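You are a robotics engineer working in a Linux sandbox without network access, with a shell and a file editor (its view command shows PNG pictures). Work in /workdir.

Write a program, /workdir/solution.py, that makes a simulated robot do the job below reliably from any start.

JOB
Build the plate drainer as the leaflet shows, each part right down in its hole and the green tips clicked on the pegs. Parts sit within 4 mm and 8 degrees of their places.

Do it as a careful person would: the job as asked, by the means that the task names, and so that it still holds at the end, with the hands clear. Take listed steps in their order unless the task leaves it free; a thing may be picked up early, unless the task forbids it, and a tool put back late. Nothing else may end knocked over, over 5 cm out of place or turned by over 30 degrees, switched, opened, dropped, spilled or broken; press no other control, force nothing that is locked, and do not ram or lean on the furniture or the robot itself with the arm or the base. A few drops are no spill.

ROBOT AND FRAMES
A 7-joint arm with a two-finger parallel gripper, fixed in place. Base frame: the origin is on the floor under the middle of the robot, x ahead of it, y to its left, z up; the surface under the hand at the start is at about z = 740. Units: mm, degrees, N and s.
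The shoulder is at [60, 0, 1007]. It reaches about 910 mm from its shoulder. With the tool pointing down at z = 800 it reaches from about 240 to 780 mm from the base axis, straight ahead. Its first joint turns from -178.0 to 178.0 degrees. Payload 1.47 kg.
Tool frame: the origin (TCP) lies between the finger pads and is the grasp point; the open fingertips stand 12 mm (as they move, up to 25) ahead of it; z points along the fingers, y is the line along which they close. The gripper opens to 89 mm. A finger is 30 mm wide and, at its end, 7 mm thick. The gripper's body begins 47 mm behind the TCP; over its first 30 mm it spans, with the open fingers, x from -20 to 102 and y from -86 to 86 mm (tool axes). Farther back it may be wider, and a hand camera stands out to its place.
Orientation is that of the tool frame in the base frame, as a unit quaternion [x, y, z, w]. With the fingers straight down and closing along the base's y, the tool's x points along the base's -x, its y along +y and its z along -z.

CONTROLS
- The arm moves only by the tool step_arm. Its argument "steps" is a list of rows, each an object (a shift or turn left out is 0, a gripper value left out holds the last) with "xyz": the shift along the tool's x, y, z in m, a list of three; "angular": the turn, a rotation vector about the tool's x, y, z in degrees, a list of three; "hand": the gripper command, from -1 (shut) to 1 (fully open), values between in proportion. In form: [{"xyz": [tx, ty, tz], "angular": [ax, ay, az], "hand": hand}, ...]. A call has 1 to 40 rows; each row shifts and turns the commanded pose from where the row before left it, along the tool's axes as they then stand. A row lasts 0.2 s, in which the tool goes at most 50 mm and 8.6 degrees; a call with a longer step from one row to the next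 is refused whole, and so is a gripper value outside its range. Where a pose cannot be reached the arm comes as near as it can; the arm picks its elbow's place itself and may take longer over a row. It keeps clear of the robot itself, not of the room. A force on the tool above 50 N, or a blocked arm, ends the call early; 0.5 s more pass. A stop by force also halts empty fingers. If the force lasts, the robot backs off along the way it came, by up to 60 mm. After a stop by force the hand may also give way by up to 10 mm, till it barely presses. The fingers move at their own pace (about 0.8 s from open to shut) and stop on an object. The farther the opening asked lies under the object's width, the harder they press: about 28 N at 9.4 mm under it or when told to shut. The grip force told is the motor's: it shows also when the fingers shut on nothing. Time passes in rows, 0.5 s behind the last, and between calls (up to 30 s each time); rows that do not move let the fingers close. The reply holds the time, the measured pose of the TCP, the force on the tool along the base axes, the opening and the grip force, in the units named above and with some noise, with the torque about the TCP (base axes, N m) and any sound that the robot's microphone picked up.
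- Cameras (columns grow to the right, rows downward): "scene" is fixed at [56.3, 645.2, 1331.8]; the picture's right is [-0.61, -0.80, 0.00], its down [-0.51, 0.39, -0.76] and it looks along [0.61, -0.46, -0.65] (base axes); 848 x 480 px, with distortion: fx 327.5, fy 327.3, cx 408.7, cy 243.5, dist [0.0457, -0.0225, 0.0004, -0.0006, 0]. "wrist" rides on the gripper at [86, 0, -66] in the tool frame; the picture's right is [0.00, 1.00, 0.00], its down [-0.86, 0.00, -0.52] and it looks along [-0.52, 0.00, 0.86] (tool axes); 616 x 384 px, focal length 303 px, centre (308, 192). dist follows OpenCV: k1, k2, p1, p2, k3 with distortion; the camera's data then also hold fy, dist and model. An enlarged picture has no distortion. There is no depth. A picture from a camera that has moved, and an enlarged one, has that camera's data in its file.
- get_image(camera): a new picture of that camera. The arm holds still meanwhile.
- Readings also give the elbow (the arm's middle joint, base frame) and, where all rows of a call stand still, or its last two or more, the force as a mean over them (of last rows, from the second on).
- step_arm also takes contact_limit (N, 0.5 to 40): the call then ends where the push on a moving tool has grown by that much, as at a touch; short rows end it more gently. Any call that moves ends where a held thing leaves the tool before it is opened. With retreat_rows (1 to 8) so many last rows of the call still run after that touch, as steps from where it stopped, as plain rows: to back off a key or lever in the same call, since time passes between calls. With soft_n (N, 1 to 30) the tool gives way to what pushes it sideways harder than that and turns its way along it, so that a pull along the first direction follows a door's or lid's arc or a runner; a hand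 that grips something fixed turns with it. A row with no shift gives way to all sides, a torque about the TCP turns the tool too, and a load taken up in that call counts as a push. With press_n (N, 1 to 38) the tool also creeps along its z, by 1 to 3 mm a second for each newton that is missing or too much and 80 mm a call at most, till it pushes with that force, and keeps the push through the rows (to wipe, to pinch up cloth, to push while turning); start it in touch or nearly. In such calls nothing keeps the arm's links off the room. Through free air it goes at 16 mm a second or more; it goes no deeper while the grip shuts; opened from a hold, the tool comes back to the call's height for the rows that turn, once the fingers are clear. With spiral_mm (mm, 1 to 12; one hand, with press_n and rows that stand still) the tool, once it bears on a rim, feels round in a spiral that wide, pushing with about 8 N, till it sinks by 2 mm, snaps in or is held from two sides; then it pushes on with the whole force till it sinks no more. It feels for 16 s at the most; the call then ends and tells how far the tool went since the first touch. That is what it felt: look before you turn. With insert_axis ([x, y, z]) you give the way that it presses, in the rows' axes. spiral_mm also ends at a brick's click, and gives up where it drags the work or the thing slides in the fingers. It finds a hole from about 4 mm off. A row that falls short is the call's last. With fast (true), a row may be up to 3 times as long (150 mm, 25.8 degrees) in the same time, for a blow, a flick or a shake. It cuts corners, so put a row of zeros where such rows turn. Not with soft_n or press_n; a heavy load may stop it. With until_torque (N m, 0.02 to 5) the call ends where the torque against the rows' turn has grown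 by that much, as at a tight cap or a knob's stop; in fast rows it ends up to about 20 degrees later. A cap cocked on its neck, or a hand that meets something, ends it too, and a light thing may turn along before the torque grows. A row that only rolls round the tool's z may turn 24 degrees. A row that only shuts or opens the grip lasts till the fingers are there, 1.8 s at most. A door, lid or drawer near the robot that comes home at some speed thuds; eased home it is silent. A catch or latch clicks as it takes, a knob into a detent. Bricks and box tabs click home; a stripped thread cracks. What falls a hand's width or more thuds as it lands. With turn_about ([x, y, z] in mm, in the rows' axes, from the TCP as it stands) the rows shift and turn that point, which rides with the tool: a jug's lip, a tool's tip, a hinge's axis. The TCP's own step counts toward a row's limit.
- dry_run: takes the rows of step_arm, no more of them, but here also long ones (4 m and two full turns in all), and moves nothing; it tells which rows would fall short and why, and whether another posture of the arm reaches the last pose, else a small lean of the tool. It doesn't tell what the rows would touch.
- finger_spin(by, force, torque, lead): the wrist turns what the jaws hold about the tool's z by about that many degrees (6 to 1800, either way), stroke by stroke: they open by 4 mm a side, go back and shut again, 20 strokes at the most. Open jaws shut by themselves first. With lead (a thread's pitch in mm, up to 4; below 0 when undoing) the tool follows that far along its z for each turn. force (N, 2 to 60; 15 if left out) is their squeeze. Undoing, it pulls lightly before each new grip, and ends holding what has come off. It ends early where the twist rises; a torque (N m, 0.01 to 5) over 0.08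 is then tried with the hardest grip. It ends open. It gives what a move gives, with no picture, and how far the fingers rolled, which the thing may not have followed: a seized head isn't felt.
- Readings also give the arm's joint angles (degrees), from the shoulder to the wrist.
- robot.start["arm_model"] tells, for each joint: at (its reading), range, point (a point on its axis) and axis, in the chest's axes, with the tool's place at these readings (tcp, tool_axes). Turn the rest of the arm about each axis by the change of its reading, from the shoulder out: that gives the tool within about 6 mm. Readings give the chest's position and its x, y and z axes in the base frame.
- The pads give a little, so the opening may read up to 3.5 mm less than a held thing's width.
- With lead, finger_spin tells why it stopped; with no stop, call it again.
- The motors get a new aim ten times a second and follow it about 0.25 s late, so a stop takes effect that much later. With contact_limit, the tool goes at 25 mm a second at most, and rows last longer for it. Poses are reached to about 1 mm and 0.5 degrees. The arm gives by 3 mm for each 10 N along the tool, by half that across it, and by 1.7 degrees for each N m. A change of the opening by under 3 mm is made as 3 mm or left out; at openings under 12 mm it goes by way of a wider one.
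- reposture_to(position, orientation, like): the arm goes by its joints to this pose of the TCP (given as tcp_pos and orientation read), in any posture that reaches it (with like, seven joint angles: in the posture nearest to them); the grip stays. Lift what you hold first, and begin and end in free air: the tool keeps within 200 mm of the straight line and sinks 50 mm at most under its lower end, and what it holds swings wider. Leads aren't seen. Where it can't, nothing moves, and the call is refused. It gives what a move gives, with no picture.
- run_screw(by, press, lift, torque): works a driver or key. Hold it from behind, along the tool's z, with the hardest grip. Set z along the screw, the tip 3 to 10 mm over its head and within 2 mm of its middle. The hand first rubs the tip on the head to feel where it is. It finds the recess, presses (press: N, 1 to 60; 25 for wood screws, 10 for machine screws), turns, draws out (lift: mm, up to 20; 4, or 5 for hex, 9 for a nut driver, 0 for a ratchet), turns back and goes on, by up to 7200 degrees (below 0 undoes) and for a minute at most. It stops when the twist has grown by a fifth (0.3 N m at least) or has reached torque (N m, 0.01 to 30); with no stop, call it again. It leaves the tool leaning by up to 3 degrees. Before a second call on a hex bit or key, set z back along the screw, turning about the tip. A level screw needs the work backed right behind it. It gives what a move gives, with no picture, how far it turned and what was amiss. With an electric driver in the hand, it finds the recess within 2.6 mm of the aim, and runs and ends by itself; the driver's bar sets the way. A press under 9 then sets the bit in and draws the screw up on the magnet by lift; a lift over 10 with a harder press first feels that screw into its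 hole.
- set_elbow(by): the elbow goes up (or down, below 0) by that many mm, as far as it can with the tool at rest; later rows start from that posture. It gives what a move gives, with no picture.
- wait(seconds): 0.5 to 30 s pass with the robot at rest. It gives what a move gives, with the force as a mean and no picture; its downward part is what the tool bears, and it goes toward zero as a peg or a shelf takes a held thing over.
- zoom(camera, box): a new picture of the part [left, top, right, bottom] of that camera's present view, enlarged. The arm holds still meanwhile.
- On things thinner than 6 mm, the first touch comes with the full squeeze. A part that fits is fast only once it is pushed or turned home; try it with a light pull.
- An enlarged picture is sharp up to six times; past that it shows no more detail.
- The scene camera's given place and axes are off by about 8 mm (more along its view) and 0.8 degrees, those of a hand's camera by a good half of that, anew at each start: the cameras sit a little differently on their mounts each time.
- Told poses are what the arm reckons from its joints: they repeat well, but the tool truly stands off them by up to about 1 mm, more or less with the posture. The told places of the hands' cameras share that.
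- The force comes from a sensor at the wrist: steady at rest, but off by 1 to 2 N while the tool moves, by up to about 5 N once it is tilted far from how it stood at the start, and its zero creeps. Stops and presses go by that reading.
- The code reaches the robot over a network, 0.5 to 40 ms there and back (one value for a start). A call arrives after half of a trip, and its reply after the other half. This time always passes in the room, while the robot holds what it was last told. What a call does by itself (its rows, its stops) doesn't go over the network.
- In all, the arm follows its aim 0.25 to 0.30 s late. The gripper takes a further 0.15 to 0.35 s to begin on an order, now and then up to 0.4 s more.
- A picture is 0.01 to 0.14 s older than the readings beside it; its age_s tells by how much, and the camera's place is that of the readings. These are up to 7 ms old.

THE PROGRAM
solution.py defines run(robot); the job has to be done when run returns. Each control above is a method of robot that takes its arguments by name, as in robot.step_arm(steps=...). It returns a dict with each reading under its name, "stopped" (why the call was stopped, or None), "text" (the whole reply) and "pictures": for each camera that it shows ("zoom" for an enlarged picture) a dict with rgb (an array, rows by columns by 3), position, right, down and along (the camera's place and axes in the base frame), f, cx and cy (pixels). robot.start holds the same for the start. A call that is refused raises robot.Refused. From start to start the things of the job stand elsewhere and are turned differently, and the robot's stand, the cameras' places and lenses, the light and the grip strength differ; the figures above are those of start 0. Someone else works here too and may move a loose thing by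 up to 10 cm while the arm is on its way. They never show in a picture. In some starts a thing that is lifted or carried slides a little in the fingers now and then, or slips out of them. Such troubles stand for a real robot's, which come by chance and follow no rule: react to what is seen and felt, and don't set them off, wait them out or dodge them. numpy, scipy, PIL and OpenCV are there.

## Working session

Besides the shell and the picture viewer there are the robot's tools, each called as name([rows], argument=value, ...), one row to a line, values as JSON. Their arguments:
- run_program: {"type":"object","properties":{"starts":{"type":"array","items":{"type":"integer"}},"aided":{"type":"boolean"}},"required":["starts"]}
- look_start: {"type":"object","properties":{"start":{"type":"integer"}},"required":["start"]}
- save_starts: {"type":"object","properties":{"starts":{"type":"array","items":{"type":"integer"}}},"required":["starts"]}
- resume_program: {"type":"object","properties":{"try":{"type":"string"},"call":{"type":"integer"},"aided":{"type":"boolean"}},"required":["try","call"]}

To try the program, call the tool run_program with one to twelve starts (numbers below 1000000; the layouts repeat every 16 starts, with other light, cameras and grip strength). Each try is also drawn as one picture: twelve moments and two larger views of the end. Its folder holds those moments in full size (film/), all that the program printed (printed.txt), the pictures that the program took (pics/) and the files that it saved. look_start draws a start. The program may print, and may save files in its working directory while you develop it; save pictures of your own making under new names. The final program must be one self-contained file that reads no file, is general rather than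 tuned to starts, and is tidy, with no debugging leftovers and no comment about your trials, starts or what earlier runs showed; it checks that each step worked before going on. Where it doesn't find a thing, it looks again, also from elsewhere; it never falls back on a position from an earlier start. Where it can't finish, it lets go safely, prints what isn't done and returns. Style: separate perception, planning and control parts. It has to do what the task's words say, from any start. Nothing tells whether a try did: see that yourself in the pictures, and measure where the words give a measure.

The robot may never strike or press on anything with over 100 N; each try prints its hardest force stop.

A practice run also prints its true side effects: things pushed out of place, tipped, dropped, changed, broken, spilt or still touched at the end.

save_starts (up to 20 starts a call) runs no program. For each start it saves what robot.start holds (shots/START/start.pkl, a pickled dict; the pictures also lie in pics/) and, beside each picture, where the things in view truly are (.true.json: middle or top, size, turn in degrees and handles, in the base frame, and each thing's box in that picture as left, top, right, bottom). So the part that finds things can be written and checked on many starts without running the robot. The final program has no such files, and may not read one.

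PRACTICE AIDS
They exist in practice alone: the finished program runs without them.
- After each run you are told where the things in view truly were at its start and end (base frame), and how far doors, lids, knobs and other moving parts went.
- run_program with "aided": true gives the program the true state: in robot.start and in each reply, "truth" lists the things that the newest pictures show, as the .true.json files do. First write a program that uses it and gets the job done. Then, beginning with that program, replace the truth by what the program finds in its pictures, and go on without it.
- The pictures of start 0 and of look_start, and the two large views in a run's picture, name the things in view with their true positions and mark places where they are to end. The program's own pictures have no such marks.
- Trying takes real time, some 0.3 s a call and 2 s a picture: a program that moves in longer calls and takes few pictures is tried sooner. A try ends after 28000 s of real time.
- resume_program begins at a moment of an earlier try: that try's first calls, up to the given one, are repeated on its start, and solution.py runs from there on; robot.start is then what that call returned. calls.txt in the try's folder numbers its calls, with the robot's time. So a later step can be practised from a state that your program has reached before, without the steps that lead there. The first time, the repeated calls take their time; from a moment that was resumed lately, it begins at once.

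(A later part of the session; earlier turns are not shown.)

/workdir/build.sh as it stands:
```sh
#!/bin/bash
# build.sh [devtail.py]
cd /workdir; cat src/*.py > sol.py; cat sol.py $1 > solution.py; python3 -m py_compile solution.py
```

run_program(starts=[172,173,174,175,176,177,178,179,180,181,182,183])

```text
start 172: the program ran to its end; ended at 631 s after 415 calls; force stops 0; side effects: none; picture: runs/046_start172/film.png
truly, at the start (base frame, mm): tall plate hoop middle [490.0, 558.0, 804.0], turned -90.0 degrees; tall plate hoop middle [490.0, 492.0, 804.0], turned -90.0 degrees; tall plate hoop middle [490.0, 459.0, 804.0], turned -90.0 degrees; tall plate hoop middle [490.0, 393.0, 804.0], turned -90.0 degrees; low saucer hoop middle [490.0, 522.0, 788.0], turned -90.0 degrees; low saucer hoop middle [490.0, 423.0, 788.0], turned -90.0 degrees; low saucer hoop middle [490.0, 357.0, 788.0], turned -90.0 degrees; glass peg middle [445.0, -80.0, 807.0], turned -90.0 degrees; glass peg middle [445.0, -136.0, 807.0], turned -90.0 degrees; glass peg middle [445.0, -192.0, 807.0], turned -90.0 degrees; glass peg middle [445.0, -248.0, 807.0], turned -90.0 degrees; cutlery pot middle [574.0, -86.0, 797.0], turned -73.0 degrees; pot drain insert middle [528.0, -221.0, 809.0], turned -179.0 degrees; peg tip middle [392.0, -118.0, 761.0], turned 93.0 degrees; peg tip middle [408.0, -163.0, 761.0], turned 163.0 degrees; peg tip middle [352.0, -198.0, 761.0], turned -153.0 degrees
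truly, at the end (base frame, mm): tall plate hoop middle [461.0, 200.0, 812.0], turned -90.0 degrees; tall plate hoop middle [461.0, 230.0, 812.0], turned -90.0 degrees; tall plate hoop middle [461.0, 260.0, 812.0], turned -90.0 degrees; tall plate hoop middle [461.0, 290.0, 812.0], turned -90.0 degrees; low saucer hoop middle [460.0, 110.0, 796.0], turned -90.0 degrees; low saucer hoop middle [460.0, 140.0, 796.0], turned -90.0 degrees; low saucer hoop middle [460.0, 170.0, 796.0], turned 90.0 degrees; glass peg middle [568.0, 265.0, 815.0], turned 174.0 degrees; glass peg middle [568.0, 185.0, 815.0], turned -164.0 degrees; glass peg middle [568.0, 105.0, 815.0], turned 107.0 degrees; glass peg middle [568.0, 25.0, 815.0], turned 53.0 degrees; cutlery pot middle [460.0, 29.0, 805.0], turned -41.0 degrees; pot drain insert middle [460.0, 28.0, 821.0], turned 30.0 degrees; peg tip middle [568.0, 265.0, 872.0], turned 118.0 degrees; peg tip middle [568.0, 185.0, 872.0], turned 161.0 degrees; peg tip middle [568.0, 105.0, 871.0], turned 78.0 degrees
The plate drainer is built.

start 173: the program ran to its end; ended at 800 s after 489 calls; force stops 0; side effects: none; picture: runs/046_start173/film.png
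truly, at the start (base frame, mm): tall plate hoop middle [490.0, 559.0, 804.0], turned -90.0 degrees; tall plate hoop middle [490.0, 493.0, 804.0], turned -90.0 degrees; tall plate hoop middle [490.0, 460.0, 804.0], turned -90.0 degrees; tall plate hoop middle [490.0, 394.0, 804.0], turned -90.0 degrees; low saucer hoop middle [490.0, 522.0, 788.0], turned -90.0 degrees; low saucer hoop middle [490.0, 423.0, 788.0], turned -90.0 degrees; low saucer hoop middle [490.0, 357.0, 788.0], turned -90.0 degrees; glass peg middle [445.0, -80.0, 807.0], turned -90.0 degrees; glass peg middle [445.0, -136.0, 807.0], turned -90.0 degrees; glass peg middle [445.0, -192.0, 807.0], turned -90.0 degrees; glass peg middle [445.0, -248.0, 807.0], turned -90.0 degrees; cutlery pot middle [636.0, -194.0, 797.0], turned -93.0 degrees; pot drain insert middle [596.0, -72.0, 809.0], turned 63.0 degrees; peg tip middle [294.0, -21.0, 749.0], turned -87.0 degrees; peg tip middle [305.0, -122.0, 751.0], turned -166.0 degrees; peg tip middle [332.0, -215.0, 761.0], turned 89.0 degrees
truly, at the end (base frame, mm): tall plate hoop middle [460.0, 200.0, 812.0], turned -90.0 degrees; tall plate hoop middle [461.0, 230.0, 812.0], turned -90.0 degrees; tall plate hoop middle [460.0, 260.0, 812.0], turned -90.0 degrees; tall plate hoop middle [461.0, 290.0, 812.0], turned -90.0 degrees; low saucer hoop middle [460.0, 110.0, 796.0], turned -90.0 degrees; low saucer hoop middle [460.0, 140.0, 796.0], turned -90.0 degrees; low saucer hoop middle [460.0, 170.0, 796.0], turned 90.0 degrees; glass peg middle [568.0, 265.0, 815.0], turned -22.0 degrees; glass peg middle [568.0, 185.0, 815.0], turned -125.0 degrees; glass peg middle [568.0, 105.0, 815.0], turned -45.0 degrees; glass peg middle [568.0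, 25.0, 815.0], turned 123.0 degrees; cutlery pot middle [460.0, 30.0, 805.0], turned -65.0 degrees; pot drain insert middle [460.0, 30.0, 821.0], turned -103.0 degrees; peg tip middle [568.0, 25.0, 871.0], turned 152.0 degrees; peg tip middle [568.0, 265.0, 872.0], turned -135.0 degrees; peg tip middle [568.0, 185.0, 872.0], turned 119.0 degrees
The plate drainer is built.

start 174: the program ran to its end; ended at 759 s after 484 calls; force stops 0; side effects: none; picture: runs/046_start174/film.png
truly, at the start (base frame, mm): tall plate hoop middle [22.0, 671.0, 804.0], turned -45.0 degrees; tall plate hoop middle [69.0, 624.0, 804.0], turned -45.0 degrees; tall plate hoop middle [92.0, 601.0, 804.0], turned -45.0 degrees; tall plate hoop middle [139.0, 554.0, 804.0], turned -45.0 degrees; low saucer hoop middle [48.0, 645.0, 788.0], turned -45.0 degrees; low saucer hoop middle [118.0, 575.0, 788.0], turned -45.0 degrees; low saucer hoop middle [165.0, 528.0, 788.0], turned -45.0 degrees; glass peg middle [442.0, 187.0, 807.0], turned -45.0 degrees; glass peg middle [482.0, 148.0, 807.0], turned -45.0 degrees; glass peg middle [521.0, 108.0, 807.0], turned -45.0 degrees; glass peg middle [561.0, 69.0, 807.0], turned -45.0 degrees; cutlery pot middle [564.0, 311.0, 797.0], turned -128.0 degrees; pot drain insert middle [633.0, 217.0, 809.0], turned -72.0 degrees; peg tip middle [351.0, 175.0, 761.0], turned -51.0 degrees; peg tip middle [386.0, 71.0, 761.0], turned -140.0 degrees; peg tip middle [482.0, 100.0, 761.0], turned 120.0 degrees
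truly, at the end (base frame, mm): tall plate hoop middle [255.0, 396.0, 812.0], turned -45.0 degrees; tall plate hoop middle [234.0, 417.0, 812.0], turned -45.0 degrees; tall plate hoop middle [213.0, 438.0, 812.0], turned -45.0 degrees; tall plate hoop middle [191.0, 460.0, 812.0], turned -45.0 degrees; low saucer hoop middle [318.0, 332.0, 796.0], turned -45.0 degrees; low saucer hoop middle [297.0, 354.0, 796.0], turned -45.0 degrees; low saucer hoop middle [277.0, 375.0, 796.0], turned 135.0 degrees; glass peg middle [285.0, 518.0, 815.0], turned 76.0 degrees; glass peg middle [341.0, 462.0, 815.0], turned -178.0 degrees; glass peg middle [398.0, 405.0, 815.0], turned -8.0 degrees; glass peg middle [455.0, 349.0, 815.0], turned 8.0 degrees; cutlery pot middle [375.0, 276.0, 805.0], turned -103.0 degrees; pot drain insert middle [374.0, 276.0, 821.0], turned 136.0 degrees; peg tip middle [285.0, 518.0, 872.0], turned -44.0 degrees; peg tip middle [341.0, 462.0, 871.0], turned -87.0 degrees; peg tip middle [398.0, 405.0, 872.0], turned 34.0 degrees
The plate drainer is built.

start 175: the program ran to its end; ended at 637 s after 440 calls; force stops 0; side effects: none; picture: runs/046_start175/film.png
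truly, at the start (base frame, mm): tall plate hoop middle [58.0, 635.0, 804.0], turned -45.0 degrees; tall plate hoop middle [104.0, 589.0, 804.0], turned -45.0 degrees; tall plate hoop middle [128.0, 565.0, 804.0], turned -45.0 degrees; tall plate hoop middle [174.0, 519.0, 804.0], turned -45.0 degrees; low saucer hoop middle [83.0, 610.0, 788.0], turned -45.0 degrees; low saucer hoop middle [153.0, 540.0, 788.0], turned -45.0 degrees; low saucer hoop middle [200.0, 493.0, 788.0], turned -45.0 degrees; glass peg middle [477.0, 152.0, 807.0], turned -45.0 degrees; glass peg middle [517.0, 112.0, 807.0], turned -45.0 degrees; glass peg middle [557.0, 73.0, 807.0], turned -45.0 degrees; glass peg middle [596.0, 33.0, 807.0], turned -45.0 degrees; cutlery pot middle [580.0, 249.0, 797.0], turned 118.0 degrees; pot drain insert middle [712.0, 190.0, 809.0], turned 99.0 degrees; peg tip middle [339.0, 114.0, 761.0], turned 149.0 degrees; peg tip middle [424.0, 64.0, 761.0], turned 30.0 degrees; peg tip middle [479.0, 27.0, 761.0], turned -121.0 degrees
truly, at the end (base frame, mm): tall plate hoop middle [290.0, 361.0, 812.0], turned -45.0 degrees; tall plate hoop middle [269.0, 382.0, 812.0], turned -45.0 degrees; tall plate hoop middle [248.0, 403.0, 812.0], turned -45.0 degrees; tall plate hoop middle [227.0, 425.0, 812.0], turned -45.0 degrees; low saucer hoop middle [354.0, 298.0, 796.0], turned -45.0 degrees; low saucer hoop middle [332.0, 318.0, 796.0], turned -45.0 degrees; low saucer hoop middle [312.0, 340.0, 796.0], turned 135.0 degrees; glass peg middle [320.0, 484.0, 815.0], turned 9.0 degrees; glass peg middle [377.0, 427.0, 815.0], turned 19.0 degrees; glass peg middle [433.0, 370.0, 815.0], turned 15.0 degrees; glass peg middle [490.0, 314.0, 815.0],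 turned -122.0 degrees; cutlery pot middle [410.0, 241.0, 805.0], turned 117.0 degrees; pot drain insert middle [409.0, 241.0, 821.0], turned -146.0 degrees; peg tip middle [320.0, 484.0, 871.0], turned -146.0 degrees; peg tip middle [377.0, 427.0, 871.0], turned 26.0 degrees; peg tip middle [433.0, 370.0, 872.0], turned -88.0 degrees
The plate drainer is built.

start 176: the program ran to its end; ended at 761 s after 470 calls; force stops 0; side effects: none; picture: runs/046_start176/film.png
truly, at the start (base frame, mm): tall plate hoop middle [490.0, 558.0, 804.0], turned -90.0 degrees; tall plate hoop middle [490.0, 492.0, 804.0], turned -90.0 degrees; tall plate hoop middle [490.0, 459.0, 804.0], turned -90.0 degrees; tall plate hoop middle [490.0, 393.0, 804.0], turned -90.0 degrees; low saucer hoop middle [490.0, 522.0, 788.0], turned -90.0 degrees; low saucer hoop middle [490.0, 423.0, 788.0], turned -90.0 degrees; low saucer hoop middle [490.0, 357.0, 788.0], turned -90.0 degrees; glass peg middle [445.0, -80.0, 807.0], turned -90.0 degrees; glass peg middle [445.0, -136.0, 807.0], turned -90.0 degrees; glass peg middle [445.0, -192.0, 807.0], turned -90.0 degrees; glass peg middle [445.0, -248.0, 807.0], turned -90.0 degrees; cutlery pot middle [726.0, -227.0, 768.0], turned 90.0 degrees; pot drain insert middle [565.0, -230.0, 809.0], turned 33.0 degrees; peg tip middle [302.0, -67.0, 751.0], turned -9.0 degrees; peg tip middle [304.0, -163.0, 751.0], turned 109.0 degrees; peg tip middle [368.0, -226.0, 761.0], turned 91.0 degrees
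truly, at the end (base frame, mm): tall plate hoop middle [461.0, 200.0, 812.0], turned -90.0 degrees; tall plate hoop middle [461.0, 230.0, 812.0], turned -90.0 degrees; tall plate hoop middle [461.0, 260.0, 812.0], turned -90.0 degrees; tall plate hoop middle [461.0, 290.0, 812.0], turned -90.0 degrees; low saucer hoop middle [460.0, 111.0, 796.0], turned -90.0 degrees; low saucer hoop middle [460.0, 140.0, 796.0], turned -90.0 degrees; low saucer hoop middle [461.0, 169.0, 796.0], turned 90.0 degrees; glass peg middle [568.0, 265.0, 815.0], turned 169.0 degrees; glass peg middle [568.0, 185.0, 815.0], turned 20.0 degrees; glass peg middle [568.0, 105.0, 815.0], turned -139.0 degrees; glass peg middle [568.0, 25.0, 815.0], turned 40.0 degrees; cutlery pot middle [459.0, 29.0, 805.0], turned 79.0 degrees; pot drain insert middle [458.0, 29.0, 821.0], turned 153.0 degrees; peg tip middle [568.0, 265.0, 871.0], turned 79.0 degrees; peg tip middle [568.0, 185.0, 872.0], turned 129.0 degrees; peg tip middle [568.0, 105.0, 871.0], turned 66.0 degrees
The plate drainer is built.

start 177: the program ran to its end; ended at 867 s after 546 calls; force stops 0; side effects: none; picture: runs/046_start177/film.png
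truly, at the start (base frame, mm): tall plate hoop middle [-13.0, 777.0, 804.0], turned -45.0 degrees; tall plate hoop middle [34.0, 730.0, 804.0], turned -45.0 degrees; tall plate hoop middle [57.0, 707.0, 804.0], turned -45.0 degrees; tall plate hoop middle [104.0, 660.0, 804.0], turned -45.0 degrees; low saucer hoop middle [13.0, 751.0, 788.0], turned -45.0 degrees; low saucer hoop middle [83.0, 681.0, 788.0], turned -45.0 degrees; low saucer hoop middle [129.0, 634.0, 788.0], turned -45.0 degrees; glass peg middle [407.0, 293.0, 807.0], turned -45.0 degrees; glass peg middle [446.0, 254.0, 807.0], turned -45.0 degrees; glass peg middle [486.0, 214.0, 807.0], turned -45.0 degrees; glass peg middle [525.0, 175.0, 807.0], turned -45.0 degrees; cutlery pot middle [607.0, 363.0, 797.0], turned 128.0 degrees; pot drain insert middle [547.0, 286.0, 809.0], turned -134.0 degrees; peg tip middle [273.0, 294.0, 761.0], turned 113.0 degrees; peg tip middle [349.0, 175.0, 761.0], turned -77.0 degrees; peg tip middle [457.0, 200.0, 761.0], turned -60.0 degrees
truly, at the end (base frame, mm): tall plate hoop middle [220.0, 502.0, 812.0], turned -45.0 degrees; tall plate hoop middle [199.0, 524.0, 812.0], turned -45.0 degrees; tall plate hoop middle [177.0, 545.0, 812.0], turned -45.0 degrees; tall plate hoop middle [156.0, 566.0, 812.0], turned -45.0 degrees; low saucer hoop middle [262.0, 460.0, 796.0], turned -45.0 degrees; low saucer hoop middle [241.0, 481.0, 796.0], turned -45.0 degrees; low saucer hoop middle [284.0, 438.0, 796.0], turned -45.0 degrees; glass peg middle [306.0, 568.0, 815.0], turned -26.0 degrees; glass peg middle [362.0, 512.0, 815.0], turned -94.0 degrees; glass peg middle [420.0, 455.0, 815.0], turned 37.0 degrees; cutlery pot middle [339.0, 381.0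, 805.0], turned 154.0 degrees; pot drain insert middle [339.0, 380.0, 821.0], turned 46.0 degrees; peg tip middle [250.0, 625.0, 872.0], turned 125.0 degrees; peg tip middle [306.0, 568.0, 872.0], turned -62.0 degrees; peg tip middle [362.0, 512.0, 871.0], turned -51.0 degrees; peg tip middle [420.0, 455.0, 872.0], turned -15.0 degrees
The plate drainer is built.

start 178: the program ran to its end; ended at 746 s after 474 calls; force stops 0; side effects: none; picture: runs/046_start178/film.png
truly, at the start (base frame, mm): tall plate hoop middle [-13.0, 777.0, 804.0], turned -45.0 degrees; tall plate hoop middle [34.0, 730.0, 804.0], turned -45.0 degrees; tall plate hoop middle [57.0, 707.0, 804.0], turned -45.0 degrees; tall plate hoop middle [104.0, 660.0, 804.0], turned -45.0 degrees; low saucer hoop middle [13.0, 751.0, 788.0], turned -45.0 degrees; low saucer hoop middle [83.0, 681.0, 788.0], turned -45.0 degrees; low saucer hoop middle [129.0, 634.0, 788.0], turned -45.0 degrees; glass peg middle [407.0, 293.0, 807.0], turned -45.0 degrees; glass peg middle [446.0, 254.0, 807.0], turned -45.0 degrees; glass peg middle [486.0, 214.0, 807.0], turned -45.0 degrees; glass peg middle [525.0, 175.0, 807.0], turned -45.0 degrees; cutlery pot middle [634.0, 343.0, 797.0], turned 55.0 degrees; pot drain insert middle [513.0, 387.0, 809.0], turned 32.0 degrees; peg tip middle [271.0, 258.0, 761.0], turned -117.0 degrees; peg tip middle [404.0, 216.0, 761.0], turned 19.0 degrees; peg tip middle [406.0, 74.0, 749.0], turned -42.0 degrees
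truly, at the end (base frame, mm): tall plate hoop middle [219.0, 502.0, 812.0], turned -45.0 degrees; tall plate hoop middle [198.0, 524.0, 812.0], turned -45.0 degrees; tall plate hoop middle [177.0, 544.0, 812.0], turned -45.0 degrees; tall plate hoop middle [156.0, 566.0, 812.0], turned -45.0 degrees; low saucer hoop middle [262.0, 460.0, 796.0], turned -45.0 degrees; low saucer hoop middle [239.0, 482.0, 796.0], turned -45.0 degrees; low saucer hoop middle [283.0, 439.0, 796.0], turned 135.0 degrees; glass peg middle [250.0, 625.0, 815.0], turned 164.0 degrees; glass peg middle [306.0, 568.0, 815.0], turned 162.0 degrees; glass peg middle [362.0, 511.0, 815.0], turned -16.0 degrees; glass peg middle [419.0, 455.0, 815.0], turned -64.0 degrees; cutlery pot middle [340.0, 382.0, 805.0], turned 83.0 degrees; pot drain insert middle [340.0, 381.0, 821.0], turned 45.0 degrees; peg tip middle [250.0, 625.0, 872.0], turned 98.0 degrees; peg tip middle [306.0, 568.0, 872.0], turned -71.0 degrees; peg tip middle [419.0, 455.0, 872.0], turned -120.0 degrees
The plate drainer is built.

start 179: the program ran to its end; ended at 707 s after 455 calls; force stops 0; side effects: none; picture: runs/046_start179/film.png
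truly, at the start (base frame, mm): tall plate hoop middle [128.0, 635.0, 804.0], turned -45.0 degrees; tall plate hoop middle [175.0, 589.0, 804.0], turned -45.0 degrees; tall plate hoop middle [198.0, 565.0, 804.0], turned -45.0 degrees; tall plate hoop middle [245.0, 519.0, 804.0], turned -45.0 degrees; low saucer hoop middle [154.0, 610.0, 788.0], turned -45.0 degrees; low saucer hoop middle [224.0, 540.0, 788.0], turned -45.0 degrees; low saucer hoop middle [271.0, 493.0, 788.0], turned -45.0 degrees; glass peg middle [548.0, 152.0, 807.0], turned -45.0 degrees; glass peg middle [588.0, 112.0, 807.0], turned -45.0 degrees; glass peg middle [627.0, 73.0, 807.0], turned -45.0 degrees; glass peg middle [667.0, 33.0, 807.0], turned -45.0 degrees; cutlery pot middle [854.0, 239.0, 768.0], turned 127.0 degrees; pot drain insert middle [662.0, 194.0, 809.0], turned 133.0 degrees; peg tip middle [552.0, 100.0, 761.0], turned 32.0 degrees; peg tip middle [501.0, 23.0, 761.0], turned 26.0 degrees; peg tip middle [519.0, -39.0, 749.0], turned -41.0 degrees
truly, at the end (base frame, mm): tall plate hoop middle [361.0, 361.0, 812.0], turned -45.0 degrees; tall plate hoop middle [340.0, 382.0, 812.0], turned -45.0 degrees; tall plate hoop middle [319.0, 403.0, 812.0], turned -45.0 degrees; tall plate hoop middle [297.0, 425.0, 812.0], turned -45.0 degrees; low saucer hoop middle [425.0, 297.0, 796.0], turned -45.0 degrees; low saucer hoop middle [404.0, 318.0, 796.0], turned -45.0 degrees; low saucer hoop middle [382.0, 340.0, 796.0], turned 135.0 degrees; glass peg middle [505.0, 370.0, 815.0], turned 145.0 degrees; glass peg middle [561.0, 313.0, 815.0], turned 146.0 degrees; cutlery pot middle [481.0, 241.0, 805.0], turned 6.0 degrees; pot drain insert middle [482.0, 241.0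, 821.0], turned 104.0 degrees; peg tip middle [391.0, 483.0, 872.0], turned 177.0 degrees; peg tip middle [448.0, 426.0, 872.0], turned 105.0 degrees; peg tip middle [561.0, 313.0, 872.0], turned 151.0 degrees; peg tip middle [505.0, 370.0, 872.0], turned -32.0 degrees; drainer base middle [428.0, 350.0, 763.0], turned -45.0 degrees
The plate drainer is built.

start 180: the program ran to its end; ended at 660 s after 440 calls; force stops 0; side effects: none; picture: runs/046_start180/film.png
truly, at the start (base frame, mm): tall plate hoop middle [93.0, 671.0, 804.0], turned -45.0 degrees; tall plate hoop middle [140.0, 624.0, 804.0], turned -45.0 degrees; tall plate hoop middle [163.0, 601.0, 804.0], turned -45.0 degrees; tall plate hoop middle [210.0, 554.0, 804.0], turned -45.0 degrees; low saucer hoop middle [119.0, 645.0, 788.0], turned -45.0 degrees; low saucer hoop middle [189.0, 575.0, 788.0], turned -45.0 degrees; low saucer hoop middle [235.0, 528.0, 788.0], turned -45.0 degrees; glass peg middle [513.0, 187.0, 807.0], turned -45.0 degrees; glass peg middle [552.0, 148.0, 807.0], turned -45.0 degrees; glass peg middle [592.0, 108.0, 807.0], turned -45.0 degrees; glass peg middle [631.0, 69.0, 807.0], turned -45.0 degrees; cutlery pot middle [592.0, 261.0, 797.0], turned 106.0 degrees; pot drain insert middle [720.0, 246.0, 809.0], turned -57.0 degrees; peg tip middle [398.0, 101.0, 751.0], turned 157.0 degrees; peg tip middle [499.0, 107.0, 761.0], turned -98.0 degrees; peg tip middle [501.0, -4.0, 749.0], turned -53.0 degrees
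truly, at the end (base frame, mm): tall plate hoop middle [326.0, 396.0, 812.0], turned -45.0 degrees; tall plate hoop middle [305.0, 417.0, 812.0], turned -45.0 degrees; tall plate hoop middle [283.0, 439.0, 812.0], turned -45.0 degrees; tall plate hoop middle [262.0, 460.0, 812.0], turned -45.0 degrees; low saucer hoop middle [389.0, 333.0, 796.0], turned -45.0 degrees; low saucer hoop middle [368.0, 353.0, 796.0], turned -45.0 degrees; low saucer hoop middle [347.0, 375.0, 796.0], turned 135.0 degrees; glass peg middle [356.0, 518.0, 815.0], turned -12.0 degrees; glass peg middle [412.0, 461.0, 815.0], turned -38.0 degrees; glass peg middle [469.0, 405.0, 815.0], turned 106.0 degrees; glass peg middle [526.0, 348.0, 815.0], turned 106.0 degrees; cutlery pot middle [445.0, 276.0, 805.0], turned -116.0 degrees; pot drain insert middle [444.0, 275.0, 821.0], turned -158.0 degrees; peg tip middle [356.0, 518.0, 872.0], turned -176.0 degrees; peg tip middle [413.0, 461.0, 872.0], turned 31.0 degrees; peg tip middle [526.0, 348.0, 872.0], turned -166.0 degrees
The plate drainer is built.

start 181: the program ran to its end; ended at 860 s after 518 calls; force stops 0; side effects: none; picture: runs/046_start181/film.png
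truly, at the start (base frame, mm): tall plate hoop middle [440.0, 558.0, 804.0], turned -90.0 degrees; tall plate hoop middle [440.0, 492.0, 804.0], turned -90.0 degrees; tall plate hoop middle [440.0, 459.0, 804.0], turned -90.0 degrees; tall plate hoop middle [440.0, 393.0, 804.0], turned -90.0 degrees; low saucer hoop middle [440.0, 522.0, 788.0], turned -90.0 degrees; low saucer hoop middle [440.0, 423.0, 788.0], turned -90.0 degrees; low saucer hoop middle [440.0, 357.0, 788.0], turned -90.0 degrees; glass peg middle [395.0, -80.0, 807.0], turned -90.0 degrees; glass peg middle [395.0, -136.0, 807.0], turned -90.0 degrees; glass peg middle [395.0, -192.0, 807.0], turned -90.0 degrees; glass peg middle [395.0, -248.0, 807.0], turned -90.0 degrees; cutlery pot middle [507.0, -186.0, 797.0], turned 89.0 degrees; pot drain insert middle [594.0, -136.0, 809.0], turned -162.0 degrees; peg tip middle [312.0, 0.0, 761.0], turned 146.0 degrees; peg tip middle [357.0, -101.0, 761.0], turned 135.0 degrees; peg tip middle [272.0, -202.0, 761.0], turned -18.0 degrees
truly, at the end (base frame, mm): tall plate hoop middle [410.0, 200.0, 812.0], turned -90.0 degrees; tall plate hoop middle [411.0, 230.0, 812.0], turned -90.0 degrees; tall plate hoop middle [410.0, 260.0, 812.0], turned -90.0 degrees; tall plate hoop middle [411.0, 290.0, 812.0], turned -90.0 degrees; low saucer hoop middle [411.0, 142.0, 796.0], turned -90.0 degrees; low saucer hoop middle [410.0, 110.0, 796.0], turned -90.0 degrees; low saucer hoop middle [410.0, 170.0, 796.0], turned 90.0 degrees; glass peg middle [519.0, 265.0, 815.0], turned -45.0 degrees; glass peg middle [518.0, 185.0, 815.0], turned -91.0 degrees; glass peg middle [518.0, 105.0, 815.0], turned -4.0 degrees; glass peg middle [518.0, 25.0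, 815.0], turned -89.0 degrees; cutlery pot middle [411.0, 30.0, 805.0], turned 30.0 degrees; pot drain insert middle [411.0, 30.0, 821.0], turned -43.0 degrees; peg tip middle [519.0, 265.0, 872.0], turned 176.0 degrees; peg tip middle [518.0, 185.0, 872.0], turned 164.0 degrees; peg tip middle [518.0, 105.0, 872.0], turned 46.0 degrees
The plate drainer is built.

start 182: the program ran to its end; ended at 748 s after 453 calls; force stops 0; side effects: none; picture: runs/046_start182/film.png
truly, at the start (base frame, mm): tall plate hoop middle [22.0, 741.0, 804.0], turned -45.0 degrees; tall plate hoop middle [69.0, 695.0, 804.0], turned -45.0 degrees; tall plate hoop middle [92.0, 671.0, 804.0], turned -45.0 degrees; tall plate hoop middle [139.0, 625.0, 804.0], turned -45.0 degrees; low saucer hoop middle [48.0, 716.0, 788.0], turned -45.0 degrees; low saucer hoop middle [118.0, 646.0, 788.0], turned -45.0 degrees; low saucer hoop middle [165.0, 599.0, 788.0], turned -45.0 degrees; glass peg middle [442.0, 258.0, 807.0], turned -45.0 degrees; glass peg middle [482.0, 218.0, 807.0], turned -45.0 degrees; glass peg middle [521.0, 179.0, 807.0], turned -45.0 degrees; glass peg middle [561.0, 139.0, 807.0], turned -45.0 degrees; cutlery pot middle [565.0, 306.0, 797.0], turned -150.0 degrees; pot drain insert middle [696.0, 432.0, 756.0], turned 130.0 degrees; peg tip middle [345.0, 238.0, 761.0], turned -74.0 degrees; peg tip middle [409.0, 126.0, 761.0], turned 70.0 degrees; peg tip middle [495.0, 158.0, 761.0], turned 49.0 degrees
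truly, at the end (base frame, mm): tall plate hoop middle [255.0, 467.0, 812.0], turned -45.0 degrees; tall plate hoop middle [234.0, 488.0, 812.0], turned -45.0 degrees; tall plate hoop middle [213.0, 509.0, 812.0], turned -45.0 degrees; tall plate hoop middle [192.0, 531.0, 812.0], turned -45.0 degrees; low saucer hoop middle [319.0, 403.0, 796.0], turned -45.0 degrees; low saucer hoop middle [297.0, 424.0, 796.0], turned -45.0 degrees; low saucer hoop middle [276.0, 446.0, 796.0], turned 135.0 degrees; glass peg middle [285.0, 589.0, 815.0], turned -14.0 degrees; glass peg middle [342.0, 532.0, 815.0], turned 130.0 degrees; glass peg middle [399.0, 476.0, 815.0], turned 110.0 degrees; glass peg middle [455.0, 419.0, 815.0], turned 130.0 degrees; cutlery pot middle [376.0, 347.0, 805.0], turned 86.0 degrees; pot drain insert middle [375.0, 346.0, 821.0], turned 148.0 degrees; peg tip middle [285.0, 589.0, 872.0], turned 60.0 degrees; peg tip middle [342.0, 532.0, 872.0], turned 150.0 degrees; peg tip middle [399.0, 476.0, 872.0], turned 161.0 degrees
The plate drainer is built.

start 183: the program ran to its end; ended at 558 s after 377 calls; force stops 0; side effects: none; picture: runs/046_start183/film.png
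truly, at the start (base frame, mm): tall plate hoop middle [22.0, 741.0, 804.0], turned -45.0 degrees; tall plate hoop middle [69.0, 695.0, 804.0], turned -45.0 degrees; tall plate hoop middle [92.0, 671.0, 804.0], turned -45.0 degrees; tall plate hoop middle [139.0, 625.0, 804.0], turned -45.0 degrees; low saucer hoop middle [48.0, 716.0, 788.0], turned -45.0 degrees; low saucer hoop middle [118.0, 646.0, 788.0], turned -45.0 degrees; low saucer hoop middle [165.0, 599.0, 788.0], turned -45.0 degrees; glass peg middle [442.0, 258.0, 807.0], turned -45.0 degrees; glass peg middle [482.0, 218.0, 807.0], turned -45.0 degrees; glass peg middle [521.0, 179.0, 807.0], turned -45.0 degrees; glass peg middle [561.0, 139.0, 807.0], turned -45.0 degrees; cutlery pot middle [514.0, 302.0, 797.0], turned -38.0 degrees; pot drain insert middle [625.0, 304.0, 809.0], turned 119.0 degrees; peg tip middle [312.0, 257.0, 761.0], turned 86.0 degrees; peg tip middle [425.0, 210.0, 761.0], turned -124.0 degrees; peg tip middle [507.0, 135.0, 761.0], turned -102.0 degrees
truly, at the end (base frame, mm): tall plate hoop middle [255.0, 467.0, 812.0], turned -45.0 degrees; tall plate hoop middle [234.0, 488.0, 812.0], turned -45.0 degrees; tall plate hoop middle [213.0, 509.0, 812.0], turned -45.0 degrees; tall plate hoop middle [191.0, 531.0, 812.0], turned -45.0 degrees; low saucer hoop middle [317.0, 404.0, 796.0], turned -45.0 degrees; low saucer hoop middle [295.0, 426.0, 796.0], turned -45.0 degrees; low saucer hoop middle [276.0, 446.0, 796.0], turned 135.0 degrees; glass peg middle [285.0, 589.0, 815.0], turned -1.0 degrees; glass peg middle [342.0, 532.0, 815.0], turned 26.0 degrees; glass peg middle [398.0, 476.0, 815.0], turned -10.0 degrees; glass peg middle [455.0, 419.0, 815.0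], turned 116.0 degrees; cutlery pot middle [375.0, 347.0, 805.0], turned 10.0 degrees; pot drain insert middle [374.0, 346.0, 821.0], turned -106.0 degrees; peg tip middle [285.0, 589.0, 872.0], turned -165.0 degrees; peg tip middle [342.0, 532.0, 872.0], turned -75.0 degrees; peg tip middle [398.0, 476.0, 871.0], turned -76.0 degrees
The plate drainer is built.
```

```bash
cd /workdir && cp solution.py tmp/final_046.py && rm -rf tmp/src_046 && cp -r src tmp/src_046 && cat ends.py && python3 ends.py 046 && ls runs/046_start172 && head -30 runs/046_start172/calls.txt
```

```text
import sys,glob,numpy as np,cv2
from PIL import Image,ImageDraw
ims=[]
for r in sorted(glob.glob(f'runs/{sys.argv[1]}_start*')):
    im=np.array(Image.open(sorted(glob.glob(r+'/film/*.png'))[-1]).convert('RGB')).astype(int)
    R,G,B=np.moveaxis(im,-1,0)
    g=((G-np.maximum(R,B))>25)&(G>60)
    wood=((R-B)>0.45*R)&(R>110)&((R-G)>15)
    n,lab,st,c=cv2.connectedComponentsWithStats(cv2.dilate((g).astype(np.uint8),np.ones((25,25))))
    best=max(range(1,n),key=lambda i:(wood&(lab==i)).sum()+(g&(lab==i)).sum())
    x,y=c[best]; y+=12
    p=Image.fromarray(im.astype(np.uint8)).crop((int(x-80),int(y-60),int(x+80),int(y+60))).resize((400,300),Image.LANCZOS)
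    ImageDraw.Draw(p).text((4,4),r.split('_')[-1],fill=(255,0,0)); ims.append(p)
S=Image.new('RGB',(1600,300*((len(ims)+3)//4)))
for i,p in enumerate(ims): S.paste(p,(i%4*400,i//4*300))
S.save('tmp/ends.png')
calls.txt
film
film.png
pics
printed.txt
solution.py
1 1.8 s step_arm
2 3.7 s step_arm
3 3.7 s get_image
4 6.2 s step_arm
5 6.2 s get_image
6 9.1 s step_arm
7 9.2 s get_image
8 11.6 s step_arm
9 11.6 s get_image
10 14.3 s step_arm
11 14.3 s get_image
12 18.4 s step_arm
13 18.4 s get_image
14 20.9 s step_arm
15 23.4 s reposture_to
16 27.6 s step_arm
17 27.6 s get_image
18 33.1 s step_arm
19 33.1 s get_image
20 47.1 s step_arm
21 47.1 s get_image
22 50.4 s step_arm
23 50.4 s get_image
24 52.8 s step_arm
25 52.8 s get_image
26 57.5 s step_arm
27 61.7 s step_arm
28 61.7 s zoom
29 63.5 s step_arm
30 65.7 s step_arm
```

View /workdir/tmp/ends.png

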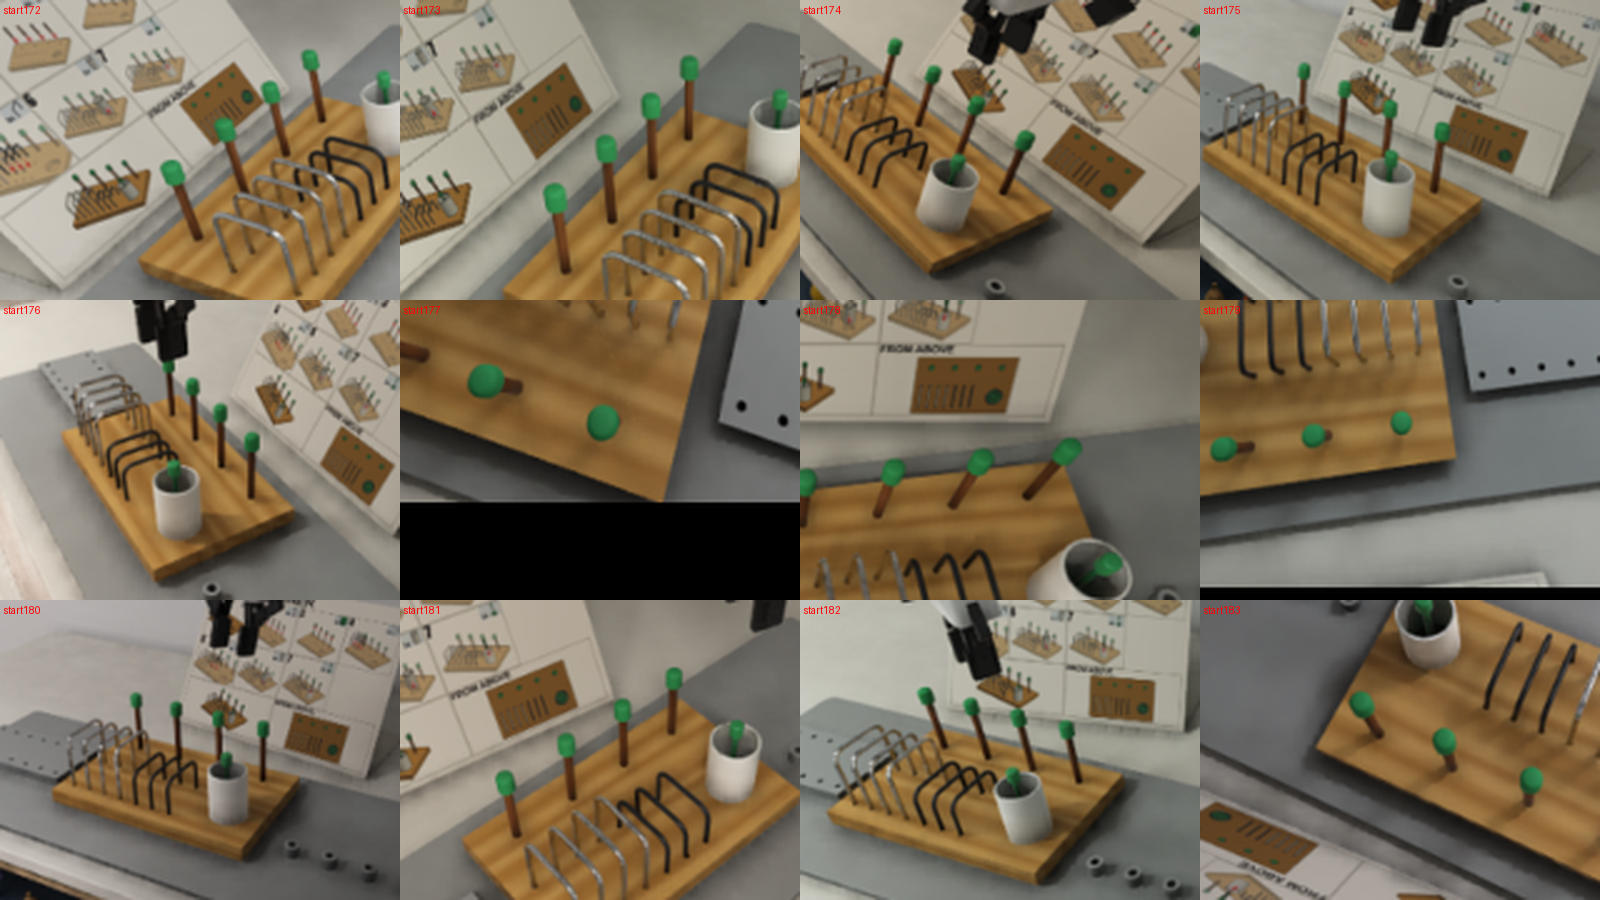

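View /workdir/runs/046_start183/film.png

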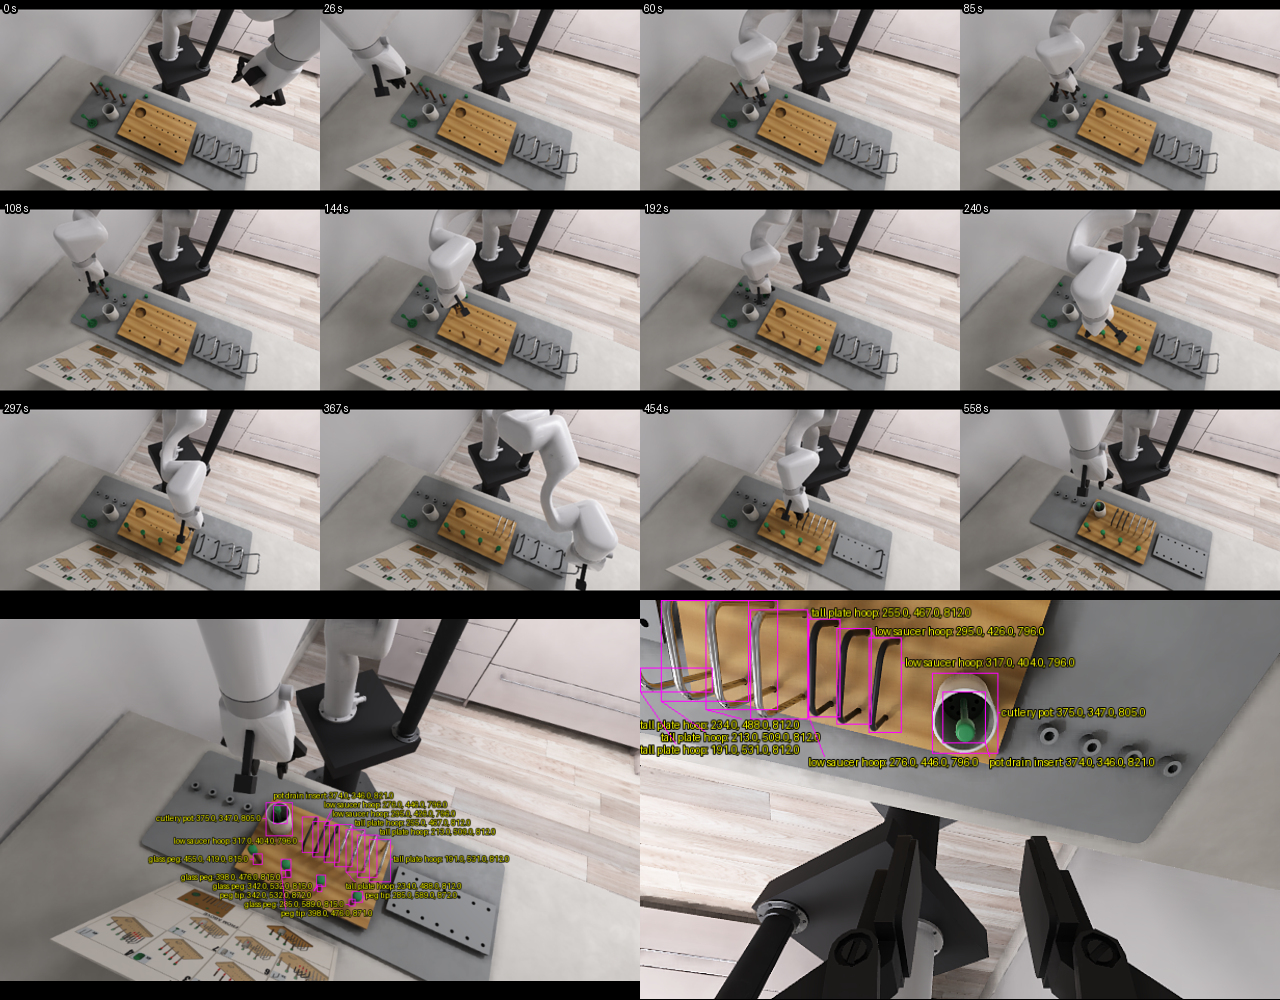

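```bash
cd /workdir && for r in runs/046_start*; do echo -n "$r: "; python3 - "$r" <<'E'
import sys
L=[l.split() for l in open(sys.argv[1]+'/calls.txt')]
names=[l[3] for l in L]
# groups of get_image with only a move between
g=[];i=0;idx=[k for k,n in enumerate(names) if n=='get_image']
cur=[idx[0]]
for k in idx[1:]:
    if k-cur[-1]<=4 and not any(n=='zoom' for n in names[cur[-1]:k]): cur.append(k)
    else: g.append(cur); cur=[k]
g.append(cur)
print([(c[0]+1,len(c),L[c[0]][1]) for c in g if len(c)>=2], len(L))
E
cat $r/printed.txt; done
```

```text
runs/046_start172: [(3, 11, '3.7'), (118, 5, '186.9')] 415
The plate drainer is built.
runs/046_start173: [(3, 20, '3.4'), (48, 3, '103.8')] 489
The plate drainer is built.
runs/046_start174: [(3, 11, '2.7'), (236, 7, '361.4'), (427, 5, '666.5')] 484
The plate drainer is built.
runs/046_start175: [(3, 11, '4.0')] 440
The plate drainer is built.
runs/046_start176: [(3, 24, '4.0'), (430, 3, '700.4')] 470
The plate drainer is built.
runs/046_start177: [(3, 15, '3.9'), (296, 7, '428.1'), (322, 7, '494.8'), (467, 7, '727.1')] 546
The plate drainer is built.
runs/046_start178: [(3, 20, '3.9'), (149, 5, '246.1')] 474
The plate drainer is built.
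runs/046_start179: [(3, 11, '4.0')] 455
The plate drainer is built.
runs/046_start180: [(3, 11, '3.5'), (383, 5, '563.2')] 440
The plate drainer is built.
runs/046_start181: [(3, 12, '4.0'), (371, 7, '536.2'), (427, 7, '688.1')] 518
The plate drainer is built.
runs/046_start182: [(3, 12, '3.1')] 453
The plate drainer is built.
runs/046_start183: [(3, 11, '3.6')] 377
The plate drainer is built.
```

```bash
cd /workdir && python3 - <<'E'
import ast,collections,re
src=open('solution.py').read()
t=ast.parse(src)
defs=collections.Counter(); uses=collections.Counter()
for n in ast.walk(t):
    if isinstance(n,(ast.FunctionDef,ast.ClassDef)): defs[n.name]+=1
    elif isinstance(n,ast.Name):
        (defs if isinstance(n.ctx,ast.Store) else uses)[n.id]+=1
    elif isinstance(n,ast.Attribute):
        (defs if isinstance(n.ctx,ast.Store) else uses)[n.attr]+=1
    elif isinstance(n,ast.keyword) and n.arg: uses[n.arg]+=1
    elif isinstance(n,(ast.Import,ast.ImportFrom)):
        for a in n.names: defs[(a.asname or a.name).split('.')[0]]+=1
print([d for d in defs if not uses[d]])
print(re.findall(r'.*(?:print\(|open\(|truth|start ?\d|trial).*',src))
E
cat mkdev.py | head -40; cat lf.sh; cat lgr.sh
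```

```text
['run', '__add__', '_']
['        trials = centre @ shift(steps[:, :3]) @ turn(steps[:, 3:]) @ inverse(centre) @ poses[..., None, :, :]', '        best = rate(trials, blur).argmax(-1)', '        poses = np.take_along_axis(trials, best[..., None, None, None], -3)[..., 0, :, :]', '    poses = home_in(lambda trials, _: wire_shares(kind, views, trials), kind, guesses, 12.0, np.divide(freedom, 3),', '        print("The plate drainer is built.")', '        print(f"Stopped: {trouble}. Not done: {\', \'.join(seat.name for seat in builder.to_do)}.")']
"""mkdev.py [resume=run:seat[:lost]] [drops=all|hoop,peg..] [seed=N] [upto=seatname] [extra=file] -> solution.py for practice"""
import sys,base64,os,pickle
o=dict(a.split('=') for a in sys.argv[1:])
os.system('./build.sh dev_tail.py')
s='\nOPT=%r\n'%o
if 'resume' in o:
    run,seat,*lost=o['resume'].split(':')
    b=open(f'runs/{run}/state_{seat}.pkl','rb').read(); print('call',pickle.loads(b)['call'])
    s+='import base64\nST=pickle.loads(base64.b64decode(%r))\n'%base64.b64encode(b)+'''
_init2=Builder.__init__
def _rinit(s,robot):
    st=dict(ST['start']); st.update(robot.set_elbow(by=0.1) if 'tcp_pos' not in robot.start else robot.start); st['pictures']=robot.get_image(camera='wrist')['pictures']; st['arm_model']=ST['start']['arm_model']; robot.start=st
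    _init2(s,robot); R=s.room; KN={k.name:k for k in KIT}
    R.board,R.table_level=ST['board'],ST['level']; R.parts=[Part(KN[n],p) for n,p,_ in ST['parts']]
    R.supports=[Slab(*x) for x in ST['supports']]; R.supports[1]=BoardSlab(R.board); R.fixtures=[Slab(*x) for x in ST['fixtures']]
    old=[f for f in R.fixtures if abs(f.high[0]-57)<.1]
    if old:
        R.fixtures=[f for f in R.fixtures if f not in old]; ps=np.array([f.pose for f in old]); R.supports.append(Slab(shift((*origin(ps).mean(0)[:2],R.table_level+10))@turn(Z,heading(ps[:,:3,0].mean(0))),(*-RACK_HALF,0),(*RACK_HALF,16)))
    s.camera.error,s.camera.white=ST['error'],ST['white']
    for p,(n,_,name) in zip(R.parts,ST['parts']):
        if name: p.seat=[x for x in s.to_do if x.name==name][0]; p.seat.part=p
    s.survey=lambda:None
    lost=OPT['resume'].split(':')[2:]
    if lost:
        def survey():
            DEV['seat']='lost'; kind=[x for x in s.to_do if x.part is None][0].kind
            p=min([p for p in R.parts if p.kind is kind and p.seat is None],key=lambda p:length((p.middle-origin(s.arm.pose))[:2]) if lost[0]=='near' else length(p.middle-origin(R.board)))
            p.pose=shift((origin(s.arm.pose)-p.middle)*(1,1,0))@p.pose; s.relocate(p)
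        s.survey=survey
Builder.__init__=_rinit
'''
s+='''
_fill=Builder.fill
def _fill2(s,seat):
    if DEV.get('done') or seat.part or seat.kind in DEV.setdefault('skip',[]) or (seat.host and not seat.host.part): return
    if OPT.get('keep'):
        try: _fill(s,seat)
        except Trouble as e:
            print('FAILED',seat.name,e); DEV['skip'].append(seat.kind); DEV['done']=len(DEV['skip'])>=int(OPT['keep']); s.withdraw()
    else: _fill(s,seat)
#!/bin/bash
# lf.sh run : only the seats with incidents
python3 - "$@" <<'P'
import sys,re
t=open(f'runs/{sys.argv[1]}/log.txt').read()
for b in t.split('\n== ')[1:]:
    name=b.split(' t ')[0].replace(' ','')
    if (len(sys.argv)>2 and name in sys.argv[2:]) or (len(sys.argv)==2 and re.search('DROP|relocate|FAILED|left the|BOARD',b)):
        L=[l for l in b.split('\n') if not re.match(r'   ! (check_hold|follow_route|travel|fill)|  reposture|  relocate|  hunt',l) and 'snap' not in l and 'thud' not in l]
        if len(sys.argv)==2: L=[l for l in L if not re.match(r'  (press|check q|inhand|mouth|confirm|inspect|plan)|    flat',l)]
        L=[re.sub(' +',' ',l.replace(", ''",'').replace('the commanded pose','').replace('the force on the tool changed by as much as was asked','contact'))[:int(__import__('os').environ.get('W',130))] for l in L]
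        n=int(__import__('os').environ.get('N',14)); print('==','\n'.join(L[:n])+('\n ...(%d) '%len(L)+L[-1] if len(L)>n else ''))
P
#!/bin/bash
sed 's/np.float64//g; s/  */ /g; s/array//g' runs/$1/log.txt | grep -v '^ ! \| reposture\| hunt\| relocate\| strays\|check q\| press\| inhand\| mouth' | cut -c1-${W:-150} | head -${N:-40}
```

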